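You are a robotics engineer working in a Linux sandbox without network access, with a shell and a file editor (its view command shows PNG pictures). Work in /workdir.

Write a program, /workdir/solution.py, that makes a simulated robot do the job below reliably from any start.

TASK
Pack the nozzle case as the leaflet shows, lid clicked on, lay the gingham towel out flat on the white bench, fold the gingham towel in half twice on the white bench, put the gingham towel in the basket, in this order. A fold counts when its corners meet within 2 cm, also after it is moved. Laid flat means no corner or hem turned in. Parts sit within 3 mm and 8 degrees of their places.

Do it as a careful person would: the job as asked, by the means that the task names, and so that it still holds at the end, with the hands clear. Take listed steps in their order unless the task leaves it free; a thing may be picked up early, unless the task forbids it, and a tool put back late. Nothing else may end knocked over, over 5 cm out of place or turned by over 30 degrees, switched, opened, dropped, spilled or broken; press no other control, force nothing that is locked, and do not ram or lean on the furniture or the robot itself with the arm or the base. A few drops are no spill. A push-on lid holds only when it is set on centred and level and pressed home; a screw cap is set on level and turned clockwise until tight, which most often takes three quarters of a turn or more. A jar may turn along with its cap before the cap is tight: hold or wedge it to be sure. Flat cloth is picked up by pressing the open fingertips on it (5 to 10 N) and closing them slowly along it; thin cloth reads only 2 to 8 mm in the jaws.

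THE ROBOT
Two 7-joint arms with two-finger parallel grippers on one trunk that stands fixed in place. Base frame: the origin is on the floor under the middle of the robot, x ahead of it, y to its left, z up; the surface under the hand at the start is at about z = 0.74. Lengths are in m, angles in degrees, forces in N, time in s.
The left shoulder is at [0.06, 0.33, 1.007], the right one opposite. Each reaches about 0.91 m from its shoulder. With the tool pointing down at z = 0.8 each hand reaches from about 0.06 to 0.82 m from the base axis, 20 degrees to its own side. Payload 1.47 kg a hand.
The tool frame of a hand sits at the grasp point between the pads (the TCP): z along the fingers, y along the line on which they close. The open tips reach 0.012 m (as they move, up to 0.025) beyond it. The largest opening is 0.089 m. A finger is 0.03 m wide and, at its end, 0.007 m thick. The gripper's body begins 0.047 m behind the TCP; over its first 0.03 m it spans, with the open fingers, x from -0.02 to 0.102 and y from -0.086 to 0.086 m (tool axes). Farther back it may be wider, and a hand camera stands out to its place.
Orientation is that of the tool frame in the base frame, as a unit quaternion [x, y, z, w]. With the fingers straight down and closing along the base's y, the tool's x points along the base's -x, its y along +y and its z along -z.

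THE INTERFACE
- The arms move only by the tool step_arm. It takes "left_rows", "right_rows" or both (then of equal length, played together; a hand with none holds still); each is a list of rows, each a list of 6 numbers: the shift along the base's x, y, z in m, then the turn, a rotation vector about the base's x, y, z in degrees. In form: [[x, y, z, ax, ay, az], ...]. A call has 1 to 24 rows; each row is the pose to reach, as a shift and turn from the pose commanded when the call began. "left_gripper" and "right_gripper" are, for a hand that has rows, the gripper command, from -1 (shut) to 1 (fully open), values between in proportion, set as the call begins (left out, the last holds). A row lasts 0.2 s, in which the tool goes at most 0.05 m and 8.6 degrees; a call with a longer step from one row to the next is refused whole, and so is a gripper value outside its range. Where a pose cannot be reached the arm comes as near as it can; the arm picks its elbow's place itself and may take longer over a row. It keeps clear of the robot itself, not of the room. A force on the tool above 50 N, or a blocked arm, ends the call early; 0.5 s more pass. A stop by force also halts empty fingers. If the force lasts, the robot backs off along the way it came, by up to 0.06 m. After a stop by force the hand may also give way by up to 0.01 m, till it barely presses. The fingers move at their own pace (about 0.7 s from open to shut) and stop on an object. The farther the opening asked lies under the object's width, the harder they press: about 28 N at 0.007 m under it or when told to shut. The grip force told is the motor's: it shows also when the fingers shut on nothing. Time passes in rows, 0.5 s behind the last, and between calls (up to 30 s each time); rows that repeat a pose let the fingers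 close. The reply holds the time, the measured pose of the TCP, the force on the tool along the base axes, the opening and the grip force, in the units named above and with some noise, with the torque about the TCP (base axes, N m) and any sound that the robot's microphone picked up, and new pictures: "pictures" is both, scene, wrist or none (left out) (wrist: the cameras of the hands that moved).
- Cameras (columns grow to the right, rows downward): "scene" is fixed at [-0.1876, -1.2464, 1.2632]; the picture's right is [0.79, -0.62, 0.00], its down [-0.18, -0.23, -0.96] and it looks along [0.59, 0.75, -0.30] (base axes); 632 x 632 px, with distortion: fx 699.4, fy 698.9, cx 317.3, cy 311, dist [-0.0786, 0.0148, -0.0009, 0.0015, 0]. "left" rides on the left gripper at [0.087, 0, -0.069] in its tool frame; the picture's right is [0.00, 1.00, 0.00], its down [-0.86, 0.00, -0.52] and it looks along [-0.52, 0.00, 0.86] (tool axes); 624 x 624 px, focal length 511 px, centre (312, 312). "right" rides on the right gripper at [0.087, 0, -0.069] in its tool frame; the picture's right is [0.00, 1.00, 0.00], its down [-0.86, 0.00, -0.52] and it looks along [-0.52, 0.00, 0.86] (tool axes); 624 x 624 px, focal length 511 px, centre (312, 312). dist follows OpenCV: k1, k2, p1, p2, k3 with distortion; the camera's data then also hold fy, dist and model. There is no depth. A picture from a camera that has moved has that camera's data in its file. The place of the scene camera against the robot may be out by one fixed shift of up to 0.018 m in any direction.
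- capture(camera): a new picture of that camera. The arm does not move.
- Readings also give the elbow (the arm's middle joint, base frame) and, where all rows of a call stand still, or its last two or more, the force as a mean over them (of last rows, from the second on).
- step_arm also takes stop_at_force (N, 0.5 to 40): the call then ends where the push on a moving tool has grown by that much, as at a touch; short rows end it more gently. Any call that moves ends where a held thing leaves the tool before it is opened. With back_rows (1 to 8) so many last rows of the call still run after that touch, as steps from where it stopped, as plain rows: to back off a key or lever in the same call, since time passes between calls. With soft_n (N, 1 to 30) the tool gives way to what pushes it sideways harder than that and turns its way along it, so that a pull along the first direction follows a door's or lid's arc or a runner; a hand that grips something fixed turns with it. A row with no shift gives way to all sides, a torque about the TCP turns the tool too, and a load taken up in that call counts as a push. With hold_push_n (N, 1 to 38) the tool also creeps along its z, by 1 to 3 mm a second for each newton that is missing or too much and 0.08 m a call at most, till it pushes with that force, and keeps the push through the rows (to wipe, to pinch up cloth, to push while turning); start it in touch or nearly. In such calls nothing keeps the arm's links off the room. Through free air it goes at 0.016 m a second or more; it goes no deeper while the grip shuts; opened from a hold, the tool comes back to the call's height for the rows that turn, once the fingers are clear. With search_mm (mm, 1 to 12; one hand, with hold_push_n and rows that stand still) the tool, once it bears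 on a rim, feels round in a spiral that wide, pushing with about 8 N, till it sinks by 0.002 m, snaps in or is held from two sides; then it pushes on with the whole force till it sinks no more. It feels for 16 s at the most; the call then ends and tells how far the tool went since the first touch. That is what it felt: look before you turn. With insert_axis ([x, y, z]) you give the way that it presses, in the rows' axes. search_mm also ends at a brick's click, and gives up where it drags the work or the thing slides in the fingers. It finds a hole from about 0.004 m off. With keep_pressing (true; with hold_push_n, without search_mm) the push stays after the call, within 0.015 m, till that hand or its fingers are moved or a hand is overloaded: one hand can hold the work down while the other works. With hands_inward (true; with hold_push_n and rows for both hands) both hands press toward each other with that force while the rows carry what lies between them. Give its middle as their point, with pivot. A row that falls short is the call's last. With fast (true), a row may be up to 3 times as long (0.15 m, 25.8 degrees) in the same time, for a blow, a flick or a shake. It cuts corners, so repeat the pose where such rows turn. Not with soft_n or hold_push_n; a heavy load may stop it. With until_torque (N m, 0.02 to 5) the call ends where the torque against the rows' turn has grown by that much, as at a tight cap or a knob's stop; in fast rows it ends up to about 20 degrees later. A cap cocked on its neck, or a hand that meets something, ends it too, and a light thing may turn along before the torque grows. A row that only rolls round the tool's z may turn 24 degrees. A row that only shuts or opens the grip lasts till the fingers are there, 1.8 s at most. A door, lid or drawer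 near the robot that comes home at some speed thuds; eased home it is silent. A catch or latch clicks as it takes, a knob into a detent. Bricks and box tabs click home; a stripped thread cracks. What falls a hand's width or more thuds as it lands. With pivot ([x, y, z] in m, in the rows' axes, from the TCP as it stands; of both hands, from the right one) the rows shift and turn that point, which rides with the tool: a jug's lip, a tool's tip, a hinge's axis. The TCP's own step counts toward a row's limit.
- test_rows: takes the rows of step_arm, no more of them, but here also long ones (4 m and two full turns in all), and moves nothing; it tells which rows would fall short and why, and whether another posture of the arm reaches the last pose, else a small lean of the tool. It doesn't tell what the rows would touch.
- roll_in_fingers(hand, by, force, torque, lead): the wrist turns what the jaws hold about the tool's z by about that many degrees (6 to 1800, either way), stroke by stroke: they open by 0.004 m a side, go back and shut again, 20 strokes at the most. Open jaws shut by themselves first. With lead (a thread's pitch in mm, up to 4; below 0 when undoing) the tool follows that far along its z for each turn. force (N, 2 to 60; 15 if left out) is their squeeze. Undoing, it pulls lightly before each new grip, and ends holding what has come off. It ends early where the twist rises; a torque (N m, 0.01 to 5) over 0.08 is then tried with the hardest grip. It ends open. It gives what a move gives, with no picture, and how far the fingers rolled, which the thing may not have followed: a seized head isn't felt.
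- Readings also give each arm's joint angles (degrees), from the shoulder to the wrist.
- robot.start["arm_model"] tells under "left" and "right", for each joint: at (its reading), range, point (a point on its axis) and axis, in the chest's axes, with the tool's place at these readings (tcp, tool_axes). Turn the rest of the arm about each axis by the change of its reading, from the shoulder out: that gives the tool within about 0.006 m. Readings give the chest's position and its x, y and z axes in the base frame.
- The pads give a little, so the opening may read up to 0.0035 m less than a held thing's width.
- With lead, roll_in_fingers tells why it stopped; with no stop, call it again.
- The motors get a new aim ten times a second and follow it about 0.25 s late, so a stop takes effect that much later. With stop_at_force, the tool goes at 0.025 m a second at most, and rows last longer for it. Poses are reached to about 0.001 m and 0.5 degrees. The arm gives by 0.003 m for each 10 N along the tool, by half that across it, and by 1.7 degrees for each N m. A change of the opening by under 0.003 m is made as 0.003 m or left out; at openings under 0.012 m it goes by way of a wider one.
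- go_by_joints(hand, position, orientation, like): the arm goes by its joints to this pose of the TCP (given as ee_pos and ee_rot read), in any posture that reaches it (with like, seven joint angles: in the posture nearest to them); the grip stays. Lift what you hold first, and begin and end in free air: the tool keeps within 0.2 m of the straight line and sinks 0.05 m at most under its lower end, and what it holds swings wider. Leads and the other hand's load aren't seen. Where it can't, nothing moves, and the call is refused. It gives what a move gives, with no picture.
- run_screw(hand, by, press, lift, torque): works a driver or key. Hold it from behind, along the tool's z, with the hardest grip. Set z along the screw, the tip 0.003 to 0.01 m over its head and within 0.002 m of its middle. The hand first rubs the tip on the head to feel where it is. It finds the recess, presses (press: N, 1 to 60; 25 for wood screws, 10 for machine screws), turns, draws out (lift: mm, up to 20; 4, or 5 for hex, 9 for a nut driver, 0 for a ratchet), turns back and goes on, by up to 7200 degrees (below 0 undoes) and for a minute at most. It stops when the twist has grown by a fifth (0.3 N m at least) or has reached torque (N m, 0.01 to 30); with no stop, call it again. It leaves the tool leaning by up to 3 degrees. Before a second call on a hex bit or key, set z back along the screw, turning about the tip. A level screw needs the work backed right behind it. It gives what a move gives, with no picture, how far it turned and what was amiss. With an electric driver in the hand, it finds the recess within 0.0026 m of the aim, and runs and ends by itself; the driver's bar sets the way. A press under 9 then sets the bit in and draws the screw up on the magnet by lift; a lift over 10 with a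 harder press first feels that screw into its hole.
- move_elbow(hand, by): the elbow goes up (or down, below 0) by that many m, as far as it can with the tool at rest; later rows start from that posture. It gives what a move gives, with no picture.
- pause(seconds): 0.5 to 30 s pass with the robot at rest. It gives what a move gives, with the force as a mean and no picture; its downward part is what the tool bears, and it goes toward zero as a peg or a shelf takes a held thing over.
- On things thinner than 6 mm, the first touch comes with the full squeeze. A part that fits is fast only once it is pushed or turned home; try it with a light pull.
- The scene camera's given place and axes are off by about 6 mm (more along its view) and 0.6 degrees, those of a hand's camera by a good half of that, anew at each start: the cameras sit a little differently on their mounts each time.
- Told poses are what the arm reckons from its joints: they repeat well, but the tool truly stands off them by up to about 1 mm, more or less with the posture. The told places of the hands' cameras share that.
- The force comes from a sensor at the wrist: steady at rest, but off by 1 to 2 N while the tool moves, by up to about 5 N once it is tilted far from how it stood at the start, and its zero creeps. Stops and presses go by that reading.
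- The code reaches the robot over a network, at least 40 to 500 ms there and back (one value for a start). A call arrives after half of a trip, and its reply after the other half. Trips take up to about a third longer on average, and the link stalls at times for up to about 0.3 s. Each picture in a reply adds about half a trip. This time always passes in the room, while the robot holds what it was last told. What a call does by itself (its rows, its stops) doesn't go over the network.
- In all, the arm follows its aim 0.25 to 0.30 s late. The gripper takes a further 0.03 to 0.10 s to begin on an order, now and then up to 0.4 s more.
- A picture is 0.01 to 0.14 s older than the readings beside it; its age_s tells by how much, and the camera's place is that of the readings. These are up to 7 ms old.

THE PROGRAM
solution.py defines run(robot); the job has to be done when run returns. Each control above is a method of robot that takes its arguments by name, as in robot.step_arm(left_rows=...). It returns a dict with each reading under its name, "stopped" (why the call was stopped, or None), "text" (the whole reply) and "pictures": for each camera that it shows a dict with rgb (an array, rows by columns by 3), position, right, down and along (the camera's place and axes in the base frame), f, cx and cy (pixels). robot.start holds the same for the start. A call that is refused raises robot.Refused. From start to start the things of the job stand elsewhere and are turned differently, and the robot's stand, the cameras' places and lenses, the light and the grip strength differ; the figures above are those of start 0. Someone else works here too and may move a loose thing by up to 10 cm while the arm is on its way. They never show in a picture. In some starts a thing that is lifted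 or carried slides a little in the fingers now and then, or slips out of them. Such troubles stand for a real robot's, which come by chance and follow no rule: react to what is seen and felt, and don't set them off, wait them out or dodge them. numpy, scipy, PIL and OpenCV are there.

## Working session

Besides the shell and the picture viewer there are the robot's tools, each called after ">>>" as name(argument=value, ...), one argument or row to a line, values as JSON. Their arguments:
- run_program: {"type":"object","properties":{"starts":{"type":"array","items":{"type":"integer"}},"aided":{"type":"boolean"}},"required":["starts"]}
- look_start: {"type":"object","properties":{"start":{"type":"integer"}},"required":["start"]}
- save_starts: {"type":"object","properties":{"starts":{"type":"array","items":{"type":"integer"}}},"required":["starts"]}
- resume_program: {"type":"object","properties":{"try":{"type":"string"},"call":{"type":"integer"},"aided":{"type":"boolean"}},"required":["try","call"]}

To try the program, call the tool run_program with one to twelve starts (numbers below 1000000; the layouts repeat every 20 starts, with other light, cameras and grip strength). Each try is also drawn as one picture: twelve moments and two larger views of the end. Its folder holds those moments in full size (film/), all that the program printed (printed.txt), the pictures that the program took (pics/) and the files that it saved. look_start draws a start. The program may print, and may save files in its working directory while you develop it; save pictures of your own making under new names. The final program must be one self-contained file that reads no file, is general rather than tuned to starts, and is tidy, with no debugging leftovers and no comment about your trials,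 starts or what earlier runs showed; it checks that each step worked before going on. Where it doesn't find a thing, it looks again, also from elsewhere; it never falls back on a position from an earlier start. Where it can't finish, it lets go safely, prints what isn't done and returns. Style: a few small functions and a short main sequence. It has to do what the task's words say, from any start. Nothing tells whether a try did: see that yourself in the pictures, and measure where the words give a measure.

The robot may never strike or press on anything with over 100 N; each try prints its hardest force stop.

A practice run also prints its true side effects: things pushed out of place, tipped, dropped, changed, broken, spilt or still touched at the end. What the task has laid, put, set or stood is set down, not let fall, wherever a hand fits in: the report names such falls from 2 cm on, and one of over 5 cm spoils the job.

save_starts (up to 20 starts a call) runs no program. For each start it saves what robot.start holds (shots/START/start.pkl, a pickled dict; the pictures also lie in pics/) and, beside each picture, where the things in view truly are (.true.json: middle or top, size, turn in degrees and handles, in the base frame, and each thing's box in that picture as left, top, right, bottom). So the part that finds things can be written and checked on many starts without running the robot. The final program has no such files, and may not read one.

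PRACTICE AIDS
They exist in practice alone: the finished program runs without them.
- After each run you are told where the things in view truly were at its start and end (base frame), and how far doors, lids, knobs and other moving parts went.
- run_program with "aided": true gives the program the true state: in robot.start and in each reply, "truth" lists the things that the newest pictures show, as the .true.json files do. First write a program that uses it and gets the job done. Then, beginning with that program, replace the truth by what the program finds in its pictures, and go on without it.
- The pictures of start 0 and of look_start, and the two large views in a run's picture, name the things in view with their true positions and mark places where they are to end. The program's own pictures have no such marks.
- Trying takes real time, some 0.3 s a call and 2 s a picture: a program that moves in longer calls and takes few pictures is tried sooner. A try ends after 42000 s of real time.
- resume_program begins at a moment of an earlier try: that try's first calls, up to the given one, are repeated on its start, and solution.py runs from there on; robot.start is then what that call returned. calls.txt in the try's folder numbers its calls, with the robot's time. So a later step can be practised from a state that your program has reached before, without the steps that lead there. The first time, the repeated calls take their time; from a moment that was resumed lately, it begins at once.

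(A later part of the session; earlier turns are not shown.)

```bash
cd /workdir; mkdir -p v; cat > mont.py <<'E'
import sys, cv2, numpy as np
def mont(files, out, cols=3, size=None):
    ims=[cv2.imread(f) if isinstance(f,str) else f for f in files]
    h=size or max(i.shape[0] for i in ims)
    ims=[cv2.resize(i,(int(round(i.shape[1]*h/i.shape[0])),h),interpolation=cv2.INTER_AREA) for i in ims]
    w=max(i.shape[1] for i in ims)
    ims=[np.pad(i,((0,0),(0,w-i.shape[1]),(0,0))) for i in ims]
    while len(ims)%cols: ims.append(np.zeros_like(ims[0]))
    cv2.imwrite(out,np.vstack([np.hstack(ims[i:i+cols]) for i in range(0,len(ims),cols)]))
if __name__=='__main__':
    mont(sys.argv[4:],sys.argv[1],int(sys.argv[2]),int(sys.argv[3]) or None)
E
python3 mont.py v/a.png 3 624 shots/{0,1,2}/pics/000_{scene,left,right}.png
python3 mont.py v/b.png 4 480 shots/{3,4,5,6,7,8,9,10,11,12,13,14,15,16,17,18}/pics/000_scene.png
python3 - <<'E'
import json,pickle
for s in range(20):
    T={}
    print('---',s)
    d=pickle.load(open(f'shots/{s}/start.pkl','rb'))
    print('  L',d['left_ee_pos'],'R',d['right_ee_pos'],'cam',d['pictures']['scene']['position'], d['chest position'], d['pictures']['left']['f'], d['pictures']['left']['rgb'].shape)
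    for c in ['scene','left','right']:
        for t in json.load(open(f'shots/{s}/pics/000_{c}.true.json'))['things']:
            t.pop('box',None)
            T[(t['name'],tuple(t.get('centre',t.get('top'))))]=t
    for k,t in sorted(T.items()):
        if 'piping' in k[0]: continue
        print('  ',{a:b for a,b in t.items() if a not in('corners','tilt')})
    print('   ',[ (k[0][0],)+k[1][:2] for k in sorted(T) if 'piping' in k[0]])
E
```

```text
--- 0
  L [0.462, 0.0268, 1.0792] R [0.4335, -0.3286, 1.0659] cam [-0.1876 -1.2464  1.2632] [0.0001, -0.0003, 1.0068] 510.8 (624, 624, 3)
   {'name': 'draining tray', 'centre': [0.462, -0.342, 0.744], 'size': [0.19, 0.33, 0.008], 'yaw': -76.0, 'foot_top_z': [0.74, 0.748]}
   {'name': 'gingham towel', 'centre': [0.454, 0.023, 0.762], 'top_z': 0.811, 'own_corners': [[0.441, 0.047, 0.741], [0.523, -0.1, 0.745], [0.374, -0.082, 0.741], [0.417, 0.193, 0.761]], 'lies_open': 0.21}
   {'name': 'nozzle case', 'centre': [0.501, -0.333, 0.76], 'size': [0.158, 0.057, 0.033], 'yaw': -76.0, 'foot_top_z': [0.744, 0.777]}
   {'name': 'nozzle case lid', 'centre': [0.584, -0.312, 0.769], 'size': [0.157, 0.056, 0.051], 'yaw': -76.0, 'foot_top_z': [0.744, 0.795]}
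   {'name': 'nozzle leaflet', 'centre': [0.783, 0.086, 0.873], 'size': [0.42, 0.193, 0.265], 'yaw': -85.0, 'foot_top_z': [0.74, 1.005]}
   {'name': 'white bench', 'top': [0.596, 0.045, 0.74], 'size': [1.18, 0.68], 'yaw': -90.0}
    [('l', 0.35, -0.348), ('l', 0.371, -0.431), ('l', 0.403, -0.291), ('l', 0.424, -0.374), ('s', 0.34, -0.306), ('s', 0.361, -0.39), ('s', 0.413, -0.332), ('s', 0.434, -0.416)]
--- 1
  L [0.3785, 0.1007, 1.0896] R [0.4744, -0.3396, 1.0133] cam [ 0.3578 -0.7814  1.7223] [0.0001, 0.0001, 1.0069] 510.8 (624, 624, 3)
   {'name': 'basket', 'top': [0.504, 0.457, 0.745], 'size': [0.225, 0.3], 'yaw': -90.0}
   {'name': 'draining tray', 'centre': [0.514, -0.338, 0.744], 'size': [0.19, 0.33, 0.008], 'yaw': -91.0, 'foot_top_z': [0.74, 0.748]}
   {'name': 'gingham towel', 'centre': [0.504, 0.023, 0.762], 'top_z': 0.811, 'own_corners': [[0.491, 0.047, 0.741], [0.573, -0.1, 0.745], [0.424, -0.082, 0.741], [0.467, 0.193, 0.761]], 'lies_open': 0.21}
   {'name': 'nozzle case', 'centre': [0.554, -0.339, 0.76], 'size': [0.158, 0.057, 0.033], 'yaw': -91.0, 'foot_top_z': [0.744, 0.777]}
   {'name': 'nozzle case lid', 'centre': [0.639, -0.341, 0.769], 'size': [0.157, 0.056, 0.051], 'yaw': -91.0, 'foot_top_z': [0.744, 0.795]}
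   {'name': 'white bench', 'top': [0.646, 0.045, 0.74], 'size': [1.18, 0.68], 'yaw': -90.0}
    [('l', 0.402, -0.4), ('l', 0.405, -0.314), ('l', 0.469, -0.358), ('l', 0.471, -0.272), ('s', 0.404, -0.357), ('s', 0.406, -0.271), ('s', 0.467, -0.401), ('s', 0.47, -0.315)]
--- 2
  L [0.4566, 0.0762, 0.9955] R [0.4329, -0.3468, 1.0717] cam [ 0.1362 -0.0212  2.0041] [-0.0003, -0.0001, 1.0069] 510.8 (624, 624, 3)
   {'name': 'basket', 'centre': [0.489, 0.397, 0.762], 'size': [0.235, 0.31, 0.045], 'yaw': -79.0, 'foot_top_z': [0.74, 0.785]}
   {'name': 'draining tray', 'centre': [0.515, -0.358, 0.744], 'size': [0.19, 0.33, 0.008], 'yaw': -86.0, 'foot_top_z': [0.74, 0.748]}
   {'name': 'gingham towel', 'centre': [0.504, 0.023, 0.762], 'top_z': 0.811, 'own_corners': [[0.491, 0.047, 0.741], [0.573, -0.1, 0.745], [0.424, -0.082, 0.741], [0.467, 0.193, 0.761]], 'lies_open': 0.21}
   {'name': 'nozzle case', 'centre': [0.554, -0.355, 0.76], 'size': [0.158, 0.057, 0.033], 'yaw': -86.0, 'foot_top_z': [0.744, 0.777]}
   {'name': 'nozzle case lid', 'centre': [0.639, -0.349, 0.769], 'size': [0.157, 0.056, 0.051], 'yaw': -86.0, 'foot_top_z': [0.744, 0.795]}
   {'name': 'nozzle leaflet', 'centre': [0.851, 0.082, 0.873], 'size': [0.42, 0.193, 0.265], 'yaw': -89.0, 'foot_top_z': [0.74, 1.005]}
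   {'name': 'white bench', 'top': [0.646, 0.045, 0.74], 'size': [1.18, 0.68], 'yaw': -90.0}
    [('l', 0.403, -0.344), ('l', 0.409, -0.43), ('l', 0.465, -0.297), ('l', 0.471, -0.382), ('s', 0.4, -0.301), ('s', 0.406, -0.387), ('s', 0.468, -0.34), ('s', 0.474, -0.425)]
--- 3
  L [0.4589, 0.0597, 1.0157] R [0.4075, -0.4464, 1.0626] cam [ 0.0197 -1.0044  1.2745] [-0.0, 0.0001, 1.0069] 510.8 (624, 624, 3)
   {'name': 'basket', 'top': [0.452, 0.423, 0.745], 'size': [0.225, 0.3], 'yaw': -82.0}
   {'name': 'basket', 'centre': [0.452, 0.423, 0.762], 'size': [0.235, 0.31, 0.045], 'yaw': -82.0, 'foot_top_z': [0.74, 0.785]}
   {'name': 'draining tray', 'centre': [0.461, -0.38, 0.744], 'size': [0.19, 0.33, 0.008], 'yaw': -90.0, 'foot_top_z': [0.74, 0.748]}
   {'name': 'gingham towel', 'centre': [0.454, -0.027, 0.762], 'top_z': 0.811, 'own_corners': [[0.441, -0.002, 0.741], [0.523, -0.15, 0.745], [0.374, -0.132, 0.741], [0.417, 0.143, 0.761]], 'lies_open': 0.21}
   {'name': 'nozzle case', 'centre': [0.501, -0.38, 0.76], 'size': [0.158, 0.057, 0.033], 'yaw': -90.0, 'foot_top_z': [0.744, 0.777]}
   {'name': 'nozzle case lid', 'centre': [0.586, -0.38, 0.769], 'size': [0.157, 0.056, 0.051], 'yaw': -90.0, 'foot_top_z': [0.744, 0.795]}
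   {'name': 'nozzle leaflet', 'centre': [0.792, 0.028, 0.873], 'size': [0.42, 0.193, 0.265], 'yaw': -95.0, 'foot_top_z': [0.74, 1.005]}
   {'name': 'white bench', 'top': [0.596, -0.005, 0.74], 'size': [1.18, 0.68], 'yaw': -90.0}
    [('l', 0.351, -0.444), ('l', 0.351, -0.358), ('l', 0.416, -0.401), ('l', 0.416, -0.315), ('s', 0.351, -0.401), ('s', 0.351, -0.315), ('s', 0.416, -0.444), ('s', 0.416, -0.358)]
--- 4
  L [0.4623, -0.0221, 1.0838] R [0.3726, -0.4944, 1.0052] cam [ 0.0356 -0.8416  2.1273] [0.0002, -0.0002, 1.0068] 510.8 (624, 624, 3)
   {'name': 'basket', 'top': [0.484, 0.351, 0.745], 'size': [0.225, 0.3], 'yaw': -87.0}
   {'name': 'draining tray', 'centre': [0.463, -0.432, 0.744], 'size': [0.19, 0.33, 0.008], 'yaw': -88.0, 'foot_top_z': [0.74, 0.748]}
   {'name': 'gingham towel', 'centre': [0.454, -0.077, 0.762], 'top_z': 0.811, 'own_corners': [[0.441, -0.053, 0.741], [0.523, -0.2, 0.745], [0.374, -0.182, 0.741], [0.417, 0.093, 0.761]], 'lies_open': 0.21}
   {'name': 'nozzle case', 'centre': [0.503, -0.43, 0.76], 'size': [0.158, 0.057, 0.033], 'yaw': -88.0, 'foot_top_z': [0.744, 0.777]}
   {'name': 'nozzle case lid', 'centre': [0.588, -0.427, 0.769], 'size': [0.157, 0.056, 0.051], 'yaw': -88.0, 'foot_top_z': [0.744, 0.795]}
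   {'name': 'nozzle leaflet', 'centre': [0.756, -0.03, 0.873], 'size': [0.42, 0.193, 0.265], 'yaw': -81.0, 'foot_top_z': [0.74, 1.005]}
   {'name': 'white bench', 'top': [0.596, -0.055, 0.74], 'size': [1.18, 0.68], 'yaw': -90.0}
    [('l', 0.353, -0.414), ('l', 0.356, -0.5), ('l', 0.416, -0.369), ('l', 0.419, -0.455), ('s', 0.351, -0.371), ('s', 0.354, -0.457), ('s', 0.418, -0.412), ('s', 0.421, -0.498)]
--- 5
  L [0.5293, 0.012, 1.0196] R [0.4492, -0.4334, 1.0864] cam [ 0.3627 -0.9654  1.559 ] [0.0002, 0.0, 1.0072] 510.8 (624, 624, 3)
   {'name': 'draining tray', 'centre': [0.511, -0.38, 0.744], 'size': [0.19, 0.33, 0.008], 'yaw': -90.0, 'foot_top_z': [0.74, 0.748]}
   {'name': 'gingham towel', 'centre': [0.504, -0.027, 0.762], 'top_z': 0.811, 'own_corners': [[0.491, -0.003, 0.741], [0.573, -0.15, 0.745], [0.424, -0.132, 0.741], [0.467, 0.143, 0.761]], 'lies_open': 0.21}
   {'name': 'nozzle case', 'centre': [0.551, -0.38, 0.76], 'size': [0.158, 0.057, 0.033], 'yaw': -90.0, 'foot_top_z': [0.744, 0.777]}
   {'name': 'nozzle case lid', 'centre': [0.636, -0.38, 0.769], 'size': [0.157, 0.056, 0.051], 'yaw': -90.0, 'foot_top_z': [0.744, 0.795]}
   {'name': 'nozzle leaflet', 'centre': [0.816, -0.026, 0.873], 'size': [0.42, 0.193, 0.265], 'yaw': -82.0, 'foot_top_z': [0.74, 1.005]}
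   {'name': 'white bench', 'top': [0.646, -0.005, 0.74], 'size': [1.18, 0.68], 'yaw': -90.0}
    [('l', 0.401, -0.445), ('l', 0.401, -0.359), ('l', 0.466, -0.402), ('l', 0.466, -0.316), ('s', 0.401, -0.402), ('s', 0.401, -0.316), ('s', 0.466, -0.445), ('s', 0.466, -0.359)]
--- 6
  L [0.4121, 0.2111, 1.028] R [0.4382, -0.1476, 1.0101] cam [0.095  0.2236 2.0098] [-0.0001, -0.0002, 1.007] 510.8 (624, 624, 3)
   {'name': 'basket', 'top': [0.476, 0.564, 0.745], 'size': [0.225, 0.3], 'yaw': -90.0}
   {'name': 'draining tray', 'centre': [0.464, -0.205, 0.744], 'size': [0.19, 0.33, 0.008], 'yaw': -94.0, 'foot_top_z': [0.74, 0.748]}
   {'name': 'gingham towel', 'centre': [0.454, 0.123, 0.762], 'top_z': 0.811, 'own_corners': [[0.441, 0.147, 0.741], [0.523, 0.0, 0.745], [0.374, 0.018, 0.741], [0.417, 0.293, 0.761]], 'lies_open': 0.21}
   {'name': 'nozzle case', 'centre': [0.503, -0.208, 0.76], 'size': [0.158, 0.057, 0.033], 'yaw': -94.0, 'foot_top_z': [0.744, 0.777]}
   {'name': 'nozzle case lid', 'centre': [0.588, -0.213, 0.769], 'size': [0.157, 0.056, 0.051], 'yaw': -94.0, 'foot_top_z': [0.744, 0.795]}
   {'name': 'nozzle leaflet', 'centre': [0.773, 0.165, 0.873], 'size': [0.42, 0.193, 0.265], 'yaw': -100.0, 'foot_top_z': [0.74, 1.005]}
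   {'name': 'white bench', 'top': [0.596, 0.145, 0.74], 'size': [1.18, 0.68], 'yaw': -90.0}
    [('l', 0.35, -0.263), ('l', 0.355, -0.177), ('l', 0.417, -0.224), ('l', 0.423, -0.138), ('s', 0.352, -0.22), ('s', 0.358, -0.134), ('s', 0.415, -0.267), ('s', 0.42, -0.181)]
--- 7
  L [0.4278, 0.1762, 1.0155] R [0.4062, -0.2213, 1.0548] cam [ 0.0085 -0.8658  1.229 ] [0.0001, 0.0001, 1.0071] 510.8 (624, 624, 3)
   {'name': 'basket', 'centre': [0.471, 0.506, 0.762], 'size': [0.235, 0.31, 0.045], 'yaw': -98.0, 'foot_top_z': [0.74, 0.785]}
   {'name': 'draining tray', 'centre': [0.461, -0.233, 0.744], 'size': [0.19, 0.33, 0.008], 'yaw': -92.0, 'foot_top_z': [0.74, 0.748]}
   {'name': 'gingham towel', 'centre': [0.454, 0.123, 0.762], 'top_z': 0.811, 'own_corners': [[0.441, 0.147, 0.741], [0.523, 0.0, 0.745], [0.374, 0.018, 0.741], [0.417, 0.293, 0.761]], 'lies_open': 0.21}
   {'name': 'nozzle case', 'centre': [0.501, -0.234, 0.76], 'size': [0.158, 0.057, 0.033], 'yaw': -92.0, 'foot_top_z': [0.744, 0.777]}
   {'name': 'nozzle case lid', 'centre': [0.586, -0.237, 0.769], 'size': [0.157, 0.056, 0.051], 'yaw': -92.0, 'foot_top_z': [0.744, 0.795]}
   {'name': 'nozzle leaflet', 'centre': [0.778, 0.161, 0.873], 'size': [0.42, 0.193, 0.265], 'yaw': -90.0, 'foot_top_z': [0.74, 1.005]}
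   {'name': 'white bench', 'top': [0.596, 0.145, 0.74], 'size': [1.18, 0.68], 'yaw': -90.0}
    [('l', 0.349, -0.294), ('l', 0.352, -0.208), ('l', 0.415, -0.253), ('l', 0.418, -0.167), ('s', 0.35, -0.251), ('s', 0.353, -0.165), ('s', 0.414, -0.296), ('s', 0.417, -0.21)]
--- 8
  L [0.3794, 0.0956, 1.0724] R [0.4037, -0.2269, 1.0407] cam [0.0491 0.1112 1.9935] [0.0001, 0.0, 1.007] 510.8 (624, 624, 3)
   {'name': 'basket', 'top': [0.427, 0.479, 0.745], 'size': [0.225, 0.3], 'yaw': -92.0}
   {'name': 'draining tray', 'centre': [0.461, -0.28, 0.744], 'size': [0.19, 0.33, 0.008], 'yaw': -90.0, 'foot_top_z': [0.74, 0.748]}
   {'name': 'gingham towel', 'centre': [0.454, 0.073, 0.762], 'top_z': 0.811, 'own_corners': [[0.441, 0.097, 0.741], [0.523, -0.05, 0.745], [0.374, -0.032, 0.741], [0.417, 0.243, 0.761]], 'lies_open': 0.21}
   {'name': 'nozzle case', 'centre': [0.501, -0.28, 0.76], 'size': [0.158, 0.057, 0.033], 'yaw': -90.0, 'foot_top_z': [0.744, 0.777]}
   {'name': 'nozzle case lid', 'centre': [0.586, -0.28, 0.769], 'size': [0.157, 0.056, 0.051], 'yaw': -90.0, 'foot_top_z': [0.744, 0.795]}
   {'name': 'white bench', 'top': [0.596, 0.095, 0.74], 'size': [1.18, 0.68], 'yaw': -90.0}
    [('l', 0.351, -0.345), ('l', 0.351, -0.259), ('l', 0.416, -0.302), ('l', 0.416, -0.216), ('s', 0.351, -0.302), ('s', 0.351, -0.216), ('s', 0.416, -0.345), ('s', 0.416, -0.259)]
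--- 9
  L [0.4583, 0.0649, 1.0055] R [0.3822, -0.3729, 1.0802] cam [-0.2153 -1.0827  1.6519] [0.0001, 0.0002, 1.0071] 510.8 (624, 624, 3)
   {'name': 'basket', 'top': [0.512, 0.389, 0.745], 'size': [0.225, 0.3], 'yaw': -90.0}
   {'name': 'basket', 'centre': [0.512, 0.389, 0.762], 'size': [0.235, 0.31, 0.045], 'yaw': -90.0, 'foot_top_z': [0.74, 0.785]}
   {'name': 'draining tray', 'centre': [0.512, -0.369, 0.744], 'size': [0.19, 0.33, 0.008], 'yaw': -88.0, 'foot_top_z': [0.74, 0.748]}
   {'name': 'gingham towel', 'centre': [0.504, -0.027, 0.762], 'top_z': 0.811, 'own_corners': [[0.491, -0.003, 0.741], [0.573, -0.15, 0.745], [0.424, -0.132, 0.741], [0.467, 0.143, 0.761]], 'lies_open': 0.21}
   {'name': 'nozzle case', 'centre': [0.552, -0.368, 0.76], 'size': [0.158, 0.057, 0.033], 'yaw': -88.0, 'foot_top_z': [0.744, 0.777]}
   {'name': 'nozzle case lid', 'centre': [0.637, -0.364, 0.769], 'size': [0.157, 0.056, 0.051], 'yaw': -88.0, 'foot_top_z': [0.744, 0.795]}
   {'name': 'nozzle leaflet', 'centre': [0.817, 0.024, 0.873], 'size': [0.42, 0.193, 0.265], 'yaw': -92.0, 'foot_top_z': [0.74, 1.005]}
   {'name': 'white bench', 'top': [0.646, -0.005, 0.74], 'size': [1.18, 0.68], 'yaw': -90.0}
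    [('l', 0.401, -0.352), ('l', 0.405, -0.438), ('l', 0.465, -0.306), ('l', 0.468, -0.392), ('s', 0.4, -0.309), ('s', 0.403, -0.395), ('s', 0.466, -0.349), ('s', 0.47, -0.435)]
--- 10
  L [0.4534, 0.0925, 1.0064] R [0.4134, -0.2065, 1.0775] cam [ 0.3372 -0.8713  1.5411] [0.0001, 0.0001, 1.007] 510.8 (624, 624, 3)
   {'name': 'basket', 'centre': [0.479, 0.448, 0.762], 'size': [0.235, 0.31, 0.045], 'yaw': -85.0, 'foot_top_z': [0.74, 0.785]}
   {'name': 'draining tray', 'centre': [0.514, -0.276, 0.744], 'size': [0.19, 0.33, 0.008], 'yaw': -92.0, 'foot_top_z': [0.74, 0.748]}
   {'name': 'gingham towel', 'centre': [0.504, 0.073, 0.762], 'top_z': 0.811, 'own_corners': [[0.491, 0.097, 0.741], [0.573, -0.05, 0.745], [0.424, -0.032, 0.741], [0.467, 0.243, 0.761]], 'lies_open': 0.21}
   {'name': 'nozzle case', 'centre': [0.554, -0.278, 0.76], 'size': [0.158, 0.057, 0.033], 'yaw': -92.0, 'foot_top_z': [0.744, 0.777]}
   {'name': 'nozzle case lid', 'centre': [0.639, -0.281, 0.769], 'size': [0.157, 0.056, 0.051], 'yaw': -92.0, 'foot_top_z': [0.744, 0.795]}
   {'name': 'nozzle leaflet', 'centre': [0.805, 0.079, 0.873], 'size': [0.42, 0.193, 0.265], 'yaw': -83.0, 'foot_top_z': [0.74, 1.005]}
   {'name': 'white bench', 'top': [0.646, 0.095, 0.74], 'size': [1.18, 0.68], 'yaw': -90.0}
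    [('l', 0.401, -0.336), ('l', 0.405, -0.25), ('l', 0.468, -0.296), ('l', 0.472, -0.21), ('s', 0.403, -0.293), ('s', 0.407, -0.207), ('s', 0.466, -0.339), ('s', 0.47, -0.253)]
--- 11
  L [0.457, 0.0729, 1.0187] R [0.4473, -0.3184, 1.0465] cam [-0.0211  0.012   1.472 ] [-0.0, 0.0, 1.007] 510.8 (624, 624, 3)
   {'name': 'basket', 'top': [0.441, 0.454, 0.745], 'size': [0.225, 0.3], 'yaw': -99.0}
   {'name': 'draining tray', 'centre': [0.461, -0.28, 0.744], 'size': [0.19, 0.33, 0.008], 'yaw': -90.0, 'foot_top_z': [0.74, 0.748]}
   {'name': 'gingham towel', 'centre': [0.454, 0.073, 0.762], 'top_z': 0.811, 'own_corners': [[0.441, 0.097, 0.741], [0.523, -0.05, 0.745], [0.374, -0.032, 0.741], [0.417, 0.243, 0.761]], 'lies_open': 0.21}
   {'name': 'nozzle case', 'centre': [0.501, -0.28, 0.76], 'size': [0.158, 0.057, 0.033], 'yaw': -90.0, 'foot_top_z': [0.744, 0.777]}
   {'name': 'nozzle case lid', 'centre': [0.586, -0.28, 0.769], 'size': [0.157, 0.056, 0.051], 'yaw': -90.0, 'foot_top_z': [0.744, 0.795]}
   {'name': 'nozzle leaflet', 'centre': [0.78, 0.11, 0.873], 'size': [0.42, 0.193, 0.265], 'yaw': -105.0, 'foot_top_z': [0.74, 1.005]}
   {'name': 'white bench', 'top': [0.596, 0.095, 0.74], 'size': [1.18, 0.68], 'yaw': -90.0}
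    [('l', 0.351, -0.345), ('l', 0.351, -0.259), ('l', 0.416, -0.302), ('l', 0.416, -0.216), ('s', 0.351, -0.302), ('s', 0.351, -0.216), ('s', 0.416, -0.345), ('s', 0.416, -0.259)]
--- 12
  L [0.3825, 0.0846, 1.0868] R [0.4252, -0.3692, 1.0523] cam [ 0.1457 -0.9427  2.0202] [0.0001, -0.0001, 1.007] 510.8 (624, 624, 3)
   {'name': 'basket', 'top': [0.534, 0.402, 0.745], 'size': [0.225, 0.3], 'yaw': -83.0}
   {'name': 'draining tray', 'centre': [0.565, -0.346, 0.744], 'size': [0.19, 0.33, 0.008], 'yaw': -91.0, 'foot_top_z': [0.74, 0.748]}
   {'name': 'gingham towel', 'centre': [0.554, -0.027, 0.762], 'top_z': 0.811, 'own_corners': [[0.541, -0.002, 0.741], [0.623, -0.15, 0.745], [0.474, -0.132, 0.741], [0.517, 0.143, 0.761]], 'lies_open': 0.21}
   {'name': 'nozzle case', 'centre': [0.605, -0.347, 0.76], 'size': [0.158, 0.057, 0.033], 'yaw': -91.0, 'foot_top_z': [0.744, 0.777]}
   {'name': 'nozzle case lid', 'centre': [0.69, -0.348, 0.769], 'size': [0.157, 0.056, 0.051], 'yaw': -91.0, 'foot_top_z': [0.744, 0.795]}
   {'name': 'white bench', 'top': [0.696, -0.005, 0.74], 'size': [1.18, 0.68], 'yaw': -90.0}
    [('l', 0.454, -0.409), ('l', 0.455, -0.323), ('l', 0.52, -0.367), ('l', 0.521, -0.281), ('s', 0.455, -0.366), ('s', 0.456, -0.28), ('s', 0.519, -0.41), ('s', 0.52, -0.324)]
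--- 13
  L [0.4627, -0.0136, 1.0649] R [0.4365, -0.4695, 1.0357] cam [-0.3868 -1.1475  1.4491] [0.0, -0.0, 1.0069] 510.8 (624, 624, 3)
   {'name': 'basket', 'top': [0.399, 0.371, 0.745], 'size': [0.225, 0.3], 'yaw': -89.0}
   {'name': 'draining tray', 'centre': [0.413, -0.383, 0.744], 'size': [0.19, 0.33, 0.008], 'yaw': -93.0, 'foot_top_z': [0.74, 0.748]}
   {'name': 'gingham towel', 'centre': [0.404, -0.027, 0.762], 'top_z': 0.811, 'own_corners': [[0.391, -0.003, 0.741], [0.473, -0.15, 0.745], [0.324, -0.132, 0.741], [0.367, 0.143, 0.761]], 'lies_open': 0.21}
   {'name': 'nozzle case', 'centre': [0.453, -0.385, 0.76], 'size': [0.158, 0.057, 0.033], 'yaw': -93.0, 'foot_top_z': [0.744, 0.777]}
   {'name': 'nozzle case lid', 'centre': [0.538, -0.39, 0.769], 'size': [0.157, 0.056, 0.051], 'yaw': -93.0, 'foot_top_z': [0.744, 0.795]}
   {'name': 'nozzle leaflet', 'centre': [0.716, -0.041, 0.873], 'size': [0.42, 0.193, 0.265], 'yaw': -84.0, 'foot_top_z': [0.74, 1.005]}
   {'name': 'white bench', 'top': [0.546, -0.005, 0.74], 'size': [1.18, 0.68], 'yaw': -90.0}
    [('l', 0.3, -0.441), ('l', 0.305, -0.355), ('l', 0.367, -0.402), ('l', 0.372, -0.316), ('s', 0.302, -0.398), ('s', 0.307, -0.312), ('s', 0.365, -0.445), ('s', 0.37, -0.359)]
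--- 14
  L [0.4308, 0.1686, 1.0641] R [0.4208, -0.252, 1.0665] cam [ 0.2406 -0.9644  1.1812] [-0.0001, -0.0001, 1.0069] 510.8 (624, 624, 3)
   {'name': 'draining tray', 'centre': [0.611, -0.28, 0.744], 'size': [0.19, 0.33, 0.008], 'yaw': -90.0, 'foot_top_z': [0.74, 0.748]}
   {'name': 'gingham towel', 'centre': [0.604, 0.073, 0.762], 'top_z': 0.811, 'own_corners': [[0.591, 0.097, 0.741], [0.673, -0.05, 0.745], [0.524, -0.032, 0.741], [0.567, 0.243, 0.761]], 'lies_open': 0.21}
   {'name': 'nozzle case', 'centre': [0.651, -0.28, 0.76], 'size': [0.158, 0.057, 0.033], 'yaw': -90.0, 'foot_top_z': [0.744, 0.777]}
   {'name': 'nozzle case lid', 'centre': [0.736, -0.28, 0.769], 'size': [0.157, 0.056, 0.051], 'yaw': -90.0, 'foot_top_z': [0.744, 0.795]}
   {'name': 'white bench', 'top': [0.746, 0.095, 0.74], 'size': [1.18, 0.68], 'yaw': -90.0}
    [('l', 0.501, -0.345), ('l', 0.501, -0.259), ('l', 0.566, -0.302), ('l', 0.566, -0.216), ('s', 0.501, -0.302), ('s', 0.501, -0.216), ('s', 0.566, -0.345), ('s', 0.566, -0.259)]
--- 15
  L [0.4361, 0.1529, 1.0065] R [0.552, -0.2878, 1.0009] cam [ 0.0863 -0.0399  2.0019] [-0.0, -0.0001, 1.007] 510.8 (624, 624, 3)
   {'name': 'basket', 'top': [0.471, 0.496, 0.745], 'size': [0.225, 0.3], 'yaw': -87.0}
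   {'name': 'basket', 'centre': [0.471, 0.496, 0.762], 'size': [0.235, 0.31, 0.045], 'yaw': -87.0, 'foot_top_z': [0.74, 0.785]}
   {'name': 'draining tray', 'centre': [0.461, -0.28, 0.744], 'size': [0.19, 0.33, 0.008], 'yaw': -90.0, 'foot_top_z': [0.74, 0.748]}
   {'name': 'gingham towel', 'centre': [0.454, 0.073, 0.762], 'top_z': 0.811, 'own_corners': [[0.441, 0.097, 0.741], [0.523, -0.05, 0.745], [0.374, -0.032, 0.741], [0.417, 0.243, 0.761]], 'lies_open': 0.21}
   {'name': 'nozzle case', 'centre': [0.501, -0.28, 0.76], 'size': [0.158, 0.057, 0.033], 'yaw': -90.0, 'foot_top_z': [0.744, 0.777]}
   {'name': 'nozzle case lid', 'centre': [0.586, -0.28, 0.769], 'size': [0.157, 0.056, 0.051], 'yaw': -90.0, 'foot_top_z': [0.744, 0.795]}
   {'name': 'nozzle leaflet', 'centre': [0.813, 0.062, 0.873], 'size': [0.42, 0.193, 0.265], 'yaw': -88.0, 'foot_top_z': [0.74, 1.005]}
   {'name': 'white bench', 'top': [0.596, 0.095, 0.74], 'size': [1.18, 0.68], 'yaw': -90.0}
    [('l', 0.351, -0.345), ('l', 0.351, -0.259), ('l', 0.416, -0.302), ('l', 0.416, -0.216), ('s', 0.351, -0.302), ('s', 0.351, -0.216), ('s', 0.416, -0.345), ('s', 0.416, -0.259)]
--- 16
  L [0.3902, 0.0395, 1.0935] R [0.4303, -0.3893, 1.0072] cam [ 0.1522 -1.5162  2.0115] [0.0, -0.0003, 1.0069] 510.8 (624, 624, 3)
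   {'name': 'draining tray', 'centre': [0.561, -0.38, 0.744], 'size': [0.19, 0.33, 0.008], 'yaw': -90.0, 'foot_top_z': [0.74, 0.748]}
   {'name': 'gingham towel', 'centre': [0.554, -0.027, 0.762], 'top_z': 0.811, 'own_corners': [[0.541, -0.002, 0.741], [0.623, -0.15, 0.745], [0.474, -0.132, 0.741], [0.517, 0.143, 0.761]], 'lies_open': 0.21}
   {'name': 'nozzle case', 'centre': [0.601, -0.38, 0.76], 'size': [0.158, 0.057, 0.033], 'yaw': -90.0, 'foot_top_z': [0.744, 0.777]}
   {'name': 'nozzle case lid', 'centre': [0.686, -0.38, 0.769], 'size': [0.157, 0.056, 0.051], 'yaw': -90.0, 'foot_top_z': [0.744, 0.795]}
   {'name': 'white bench', 'top': [0.696, -0.005, 0.74], 'size': [1.18, 0.68], 'yaw': -90.0}
    [('l', 0.451, -0.444), ('l', 0.451, -0.358), ('l', 0.516, -0.401), ('l', 0.516, -0.315), ('s', 0.451, -0.401), ('s', 0.451, -0.315), ('s', 0.516, -0.444), ('s', 0.516, -0.358)]
--- 17
  L [0.3756, 0.1094, 1.0658] R [0.4123, -0.2098, 1.0228] cam [-0.6431 -1.2576  1.5453] [0.0, 0.0, 1.0071] 510.8 (624, 624, 3)
   {'name': 'draining tray', 'centre': [0.512, -0.27, 0.744], 'size': [0.19, 0.33, 0.008], 'yaw': -89.0, 'foot_top_z': [0.74, 0.748]}
   {'name': 'gingham towel', 'centre': [0.504, 0.073, 0.762], 'top_z': 0.811, 'own_corners': [[0.491, 0.097, 0.741], [0.573, -0.05, 0.745], [0.424, -0.032, 0.741], [0.467, 0.243, 0.761]], 'lies_open': 0.21}
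   {'name': 'nozzle case', 'centre': [0.552, -0.269, 0.76], 'size': [0.158, 0.057, 0.033], 'yaw': -89.0, 'foot_top_z': [0.744, 0.777]}
   {'name': 'nozzle case lid', 'centre': [0.637, -0.268, 0.769], 'size': [0.157, 0.056, 0.051], 'yaw': -89.0, 'foot_top_z': [0.744, 0.795]}
   {'name': 'white bench', 'top': [0.646, 0.095, 0.74], 'size': [1.18, 0.68], 'yaw': -90.0}
    [('l', 0.402, -0.25), ('l', 0.403, -0.336), ('l', 0.466, -0.206), ('l', 0.467, -0.292), ('s', 0.401, -0.207), ('s', 0.402, -0.293), ('s', 0.467, -0.249), ('s', 0.468, -0.335)]
--- 18
  L [0.4421, 0.1351, 1.0573] R [0.4088, -0.2175, 1.0931] cam [-0.0244  0.0193  1.4701] [0.0002, 0.0001, 1.0069] 510.8 (624, 624, 3)
   {'name': 'basket', 'top': [0.413, 0.528, 0.745], 'size': [0.225, 0.3], 'yaw': -89.0}
   {'name': 'draining tray', 'centre': [0.41, -0.24, 0.744], 'size': [0.19, 0.33, 0.008], 'yaw': -89.0, 'foot_top_z': [0.74, 0.748]}
   {'name': 'gingham towel', 'centre': [0.404, 0.123, 0.762], 'top_z': 0.811, 'own_corners': [[0.391, 0.147, 0.741], [0.473, 0.0, 0.745], [0.324, 0.018, 0.741], [0.367, 0.293, 0.761]], 'lies_open': 0.21}
   {'name': 'nozzle case', 'centre': [0.45, -0.24, 0.76], 'size': [0.158, 0.057, 0.033], 'yaw': -89.0, 'foot_top_z': [0.744, 0.777]}
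   {'name': 'nozzle case lid', 'centre': [0.535, -0.239, 0.769], 'size': [0.157, 0.056, 0.051], 'yaw': -89.0, 'foot_top_z': [0.744, 0.795]}
   {'name': 'nozzle leaflet', 'centre': [0.714, 0.114, 0.873], 'size': [0.42, 0.193, 0.265], 'yaw': -99.0, 'foot_top_z': [0.74, 1.005]}
   {'name': 'white bench', 'top': [0.546, 0.145, 0.74], 'size': [1.18, 0.68], 'yaw': -90.0}
    [('l', 0.3, -0.22), ('l', 0.301, -0.306), ('l', 0.365, -0.176), ('l', 0.366, -0.262), ('s', 0.3, -0.177), ('s', 0.301, -0.263), ('s', 0.365, -0.219), ('s', 0.366, -0.305)]
--- 19
  L [0.4516, 0.1012, 0.9878] R [0.3879, -0.2533, 1.0938] cam [0.1586 0.2436 2.0239] [0.0001, -0.0002, 1.0071] 510.8 (624, 624, 3)
   {'name': 'basket', 'top': [0.451, 0.504, 0.745], 'size': [0.225, 0.3], 'yaw': -91.0}
   {'name': 'draining tray', 'centre': [0.46, -0.283, 0.744], 'size': [0.19, 0.33, 0.008], 'yaw': -89.0, 'foot_top_z': [0.74, 0.748]}
   {'name': 'gingham towel', 'centre': [0.454, 0.073, 0.762], 'top_z': 0.811, 'own_corners': [[0.441, 0.097, 0.741], [0.523, -0.05, 0.745], [0.374, -0.032, 0.741], [0.417, 0.243, 0.761]], 'lies_open': 0.21}
   {'name': 'nozzle case', 'centre': [0.5, -0.282, 0.76], 'size': [0.158, 0.057, 0.033], 'yaw': -89.0, 'foot_top_z': [0.744, 0.777]}
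   {'name': 'nozzle case lid', 'centre': [0.585, -0.281, 0.769], 'size': [0.157, 0.056, 0.051], 'yaw': -89.0, 'foot_top_z': [0.744, 0.795]}
   {'name': 'nozzle leaflet', 'centre': [0.786, 0.125, 0.873], 'size': [0.42, 0.193, 0.265], 'yaw': -101.0, 'foot_top_z': [0.74, 1.005]}
   {'name': 'white bench', 'top': [0.596, 0.095, 0.74], 'size': [1.18, 0.68], 'yaw': -90.0}
    [('l', 0.35, -0.263), ('l', 0.352, -0.349), ('l', 0.414, -0.219), ('l', 0.416, -0.305), ('s', 0.349, -0.22), ('s', 0.351, -0.306), ('s', 0.415, -0.262), ('s', 0.417, -0.348)]
```

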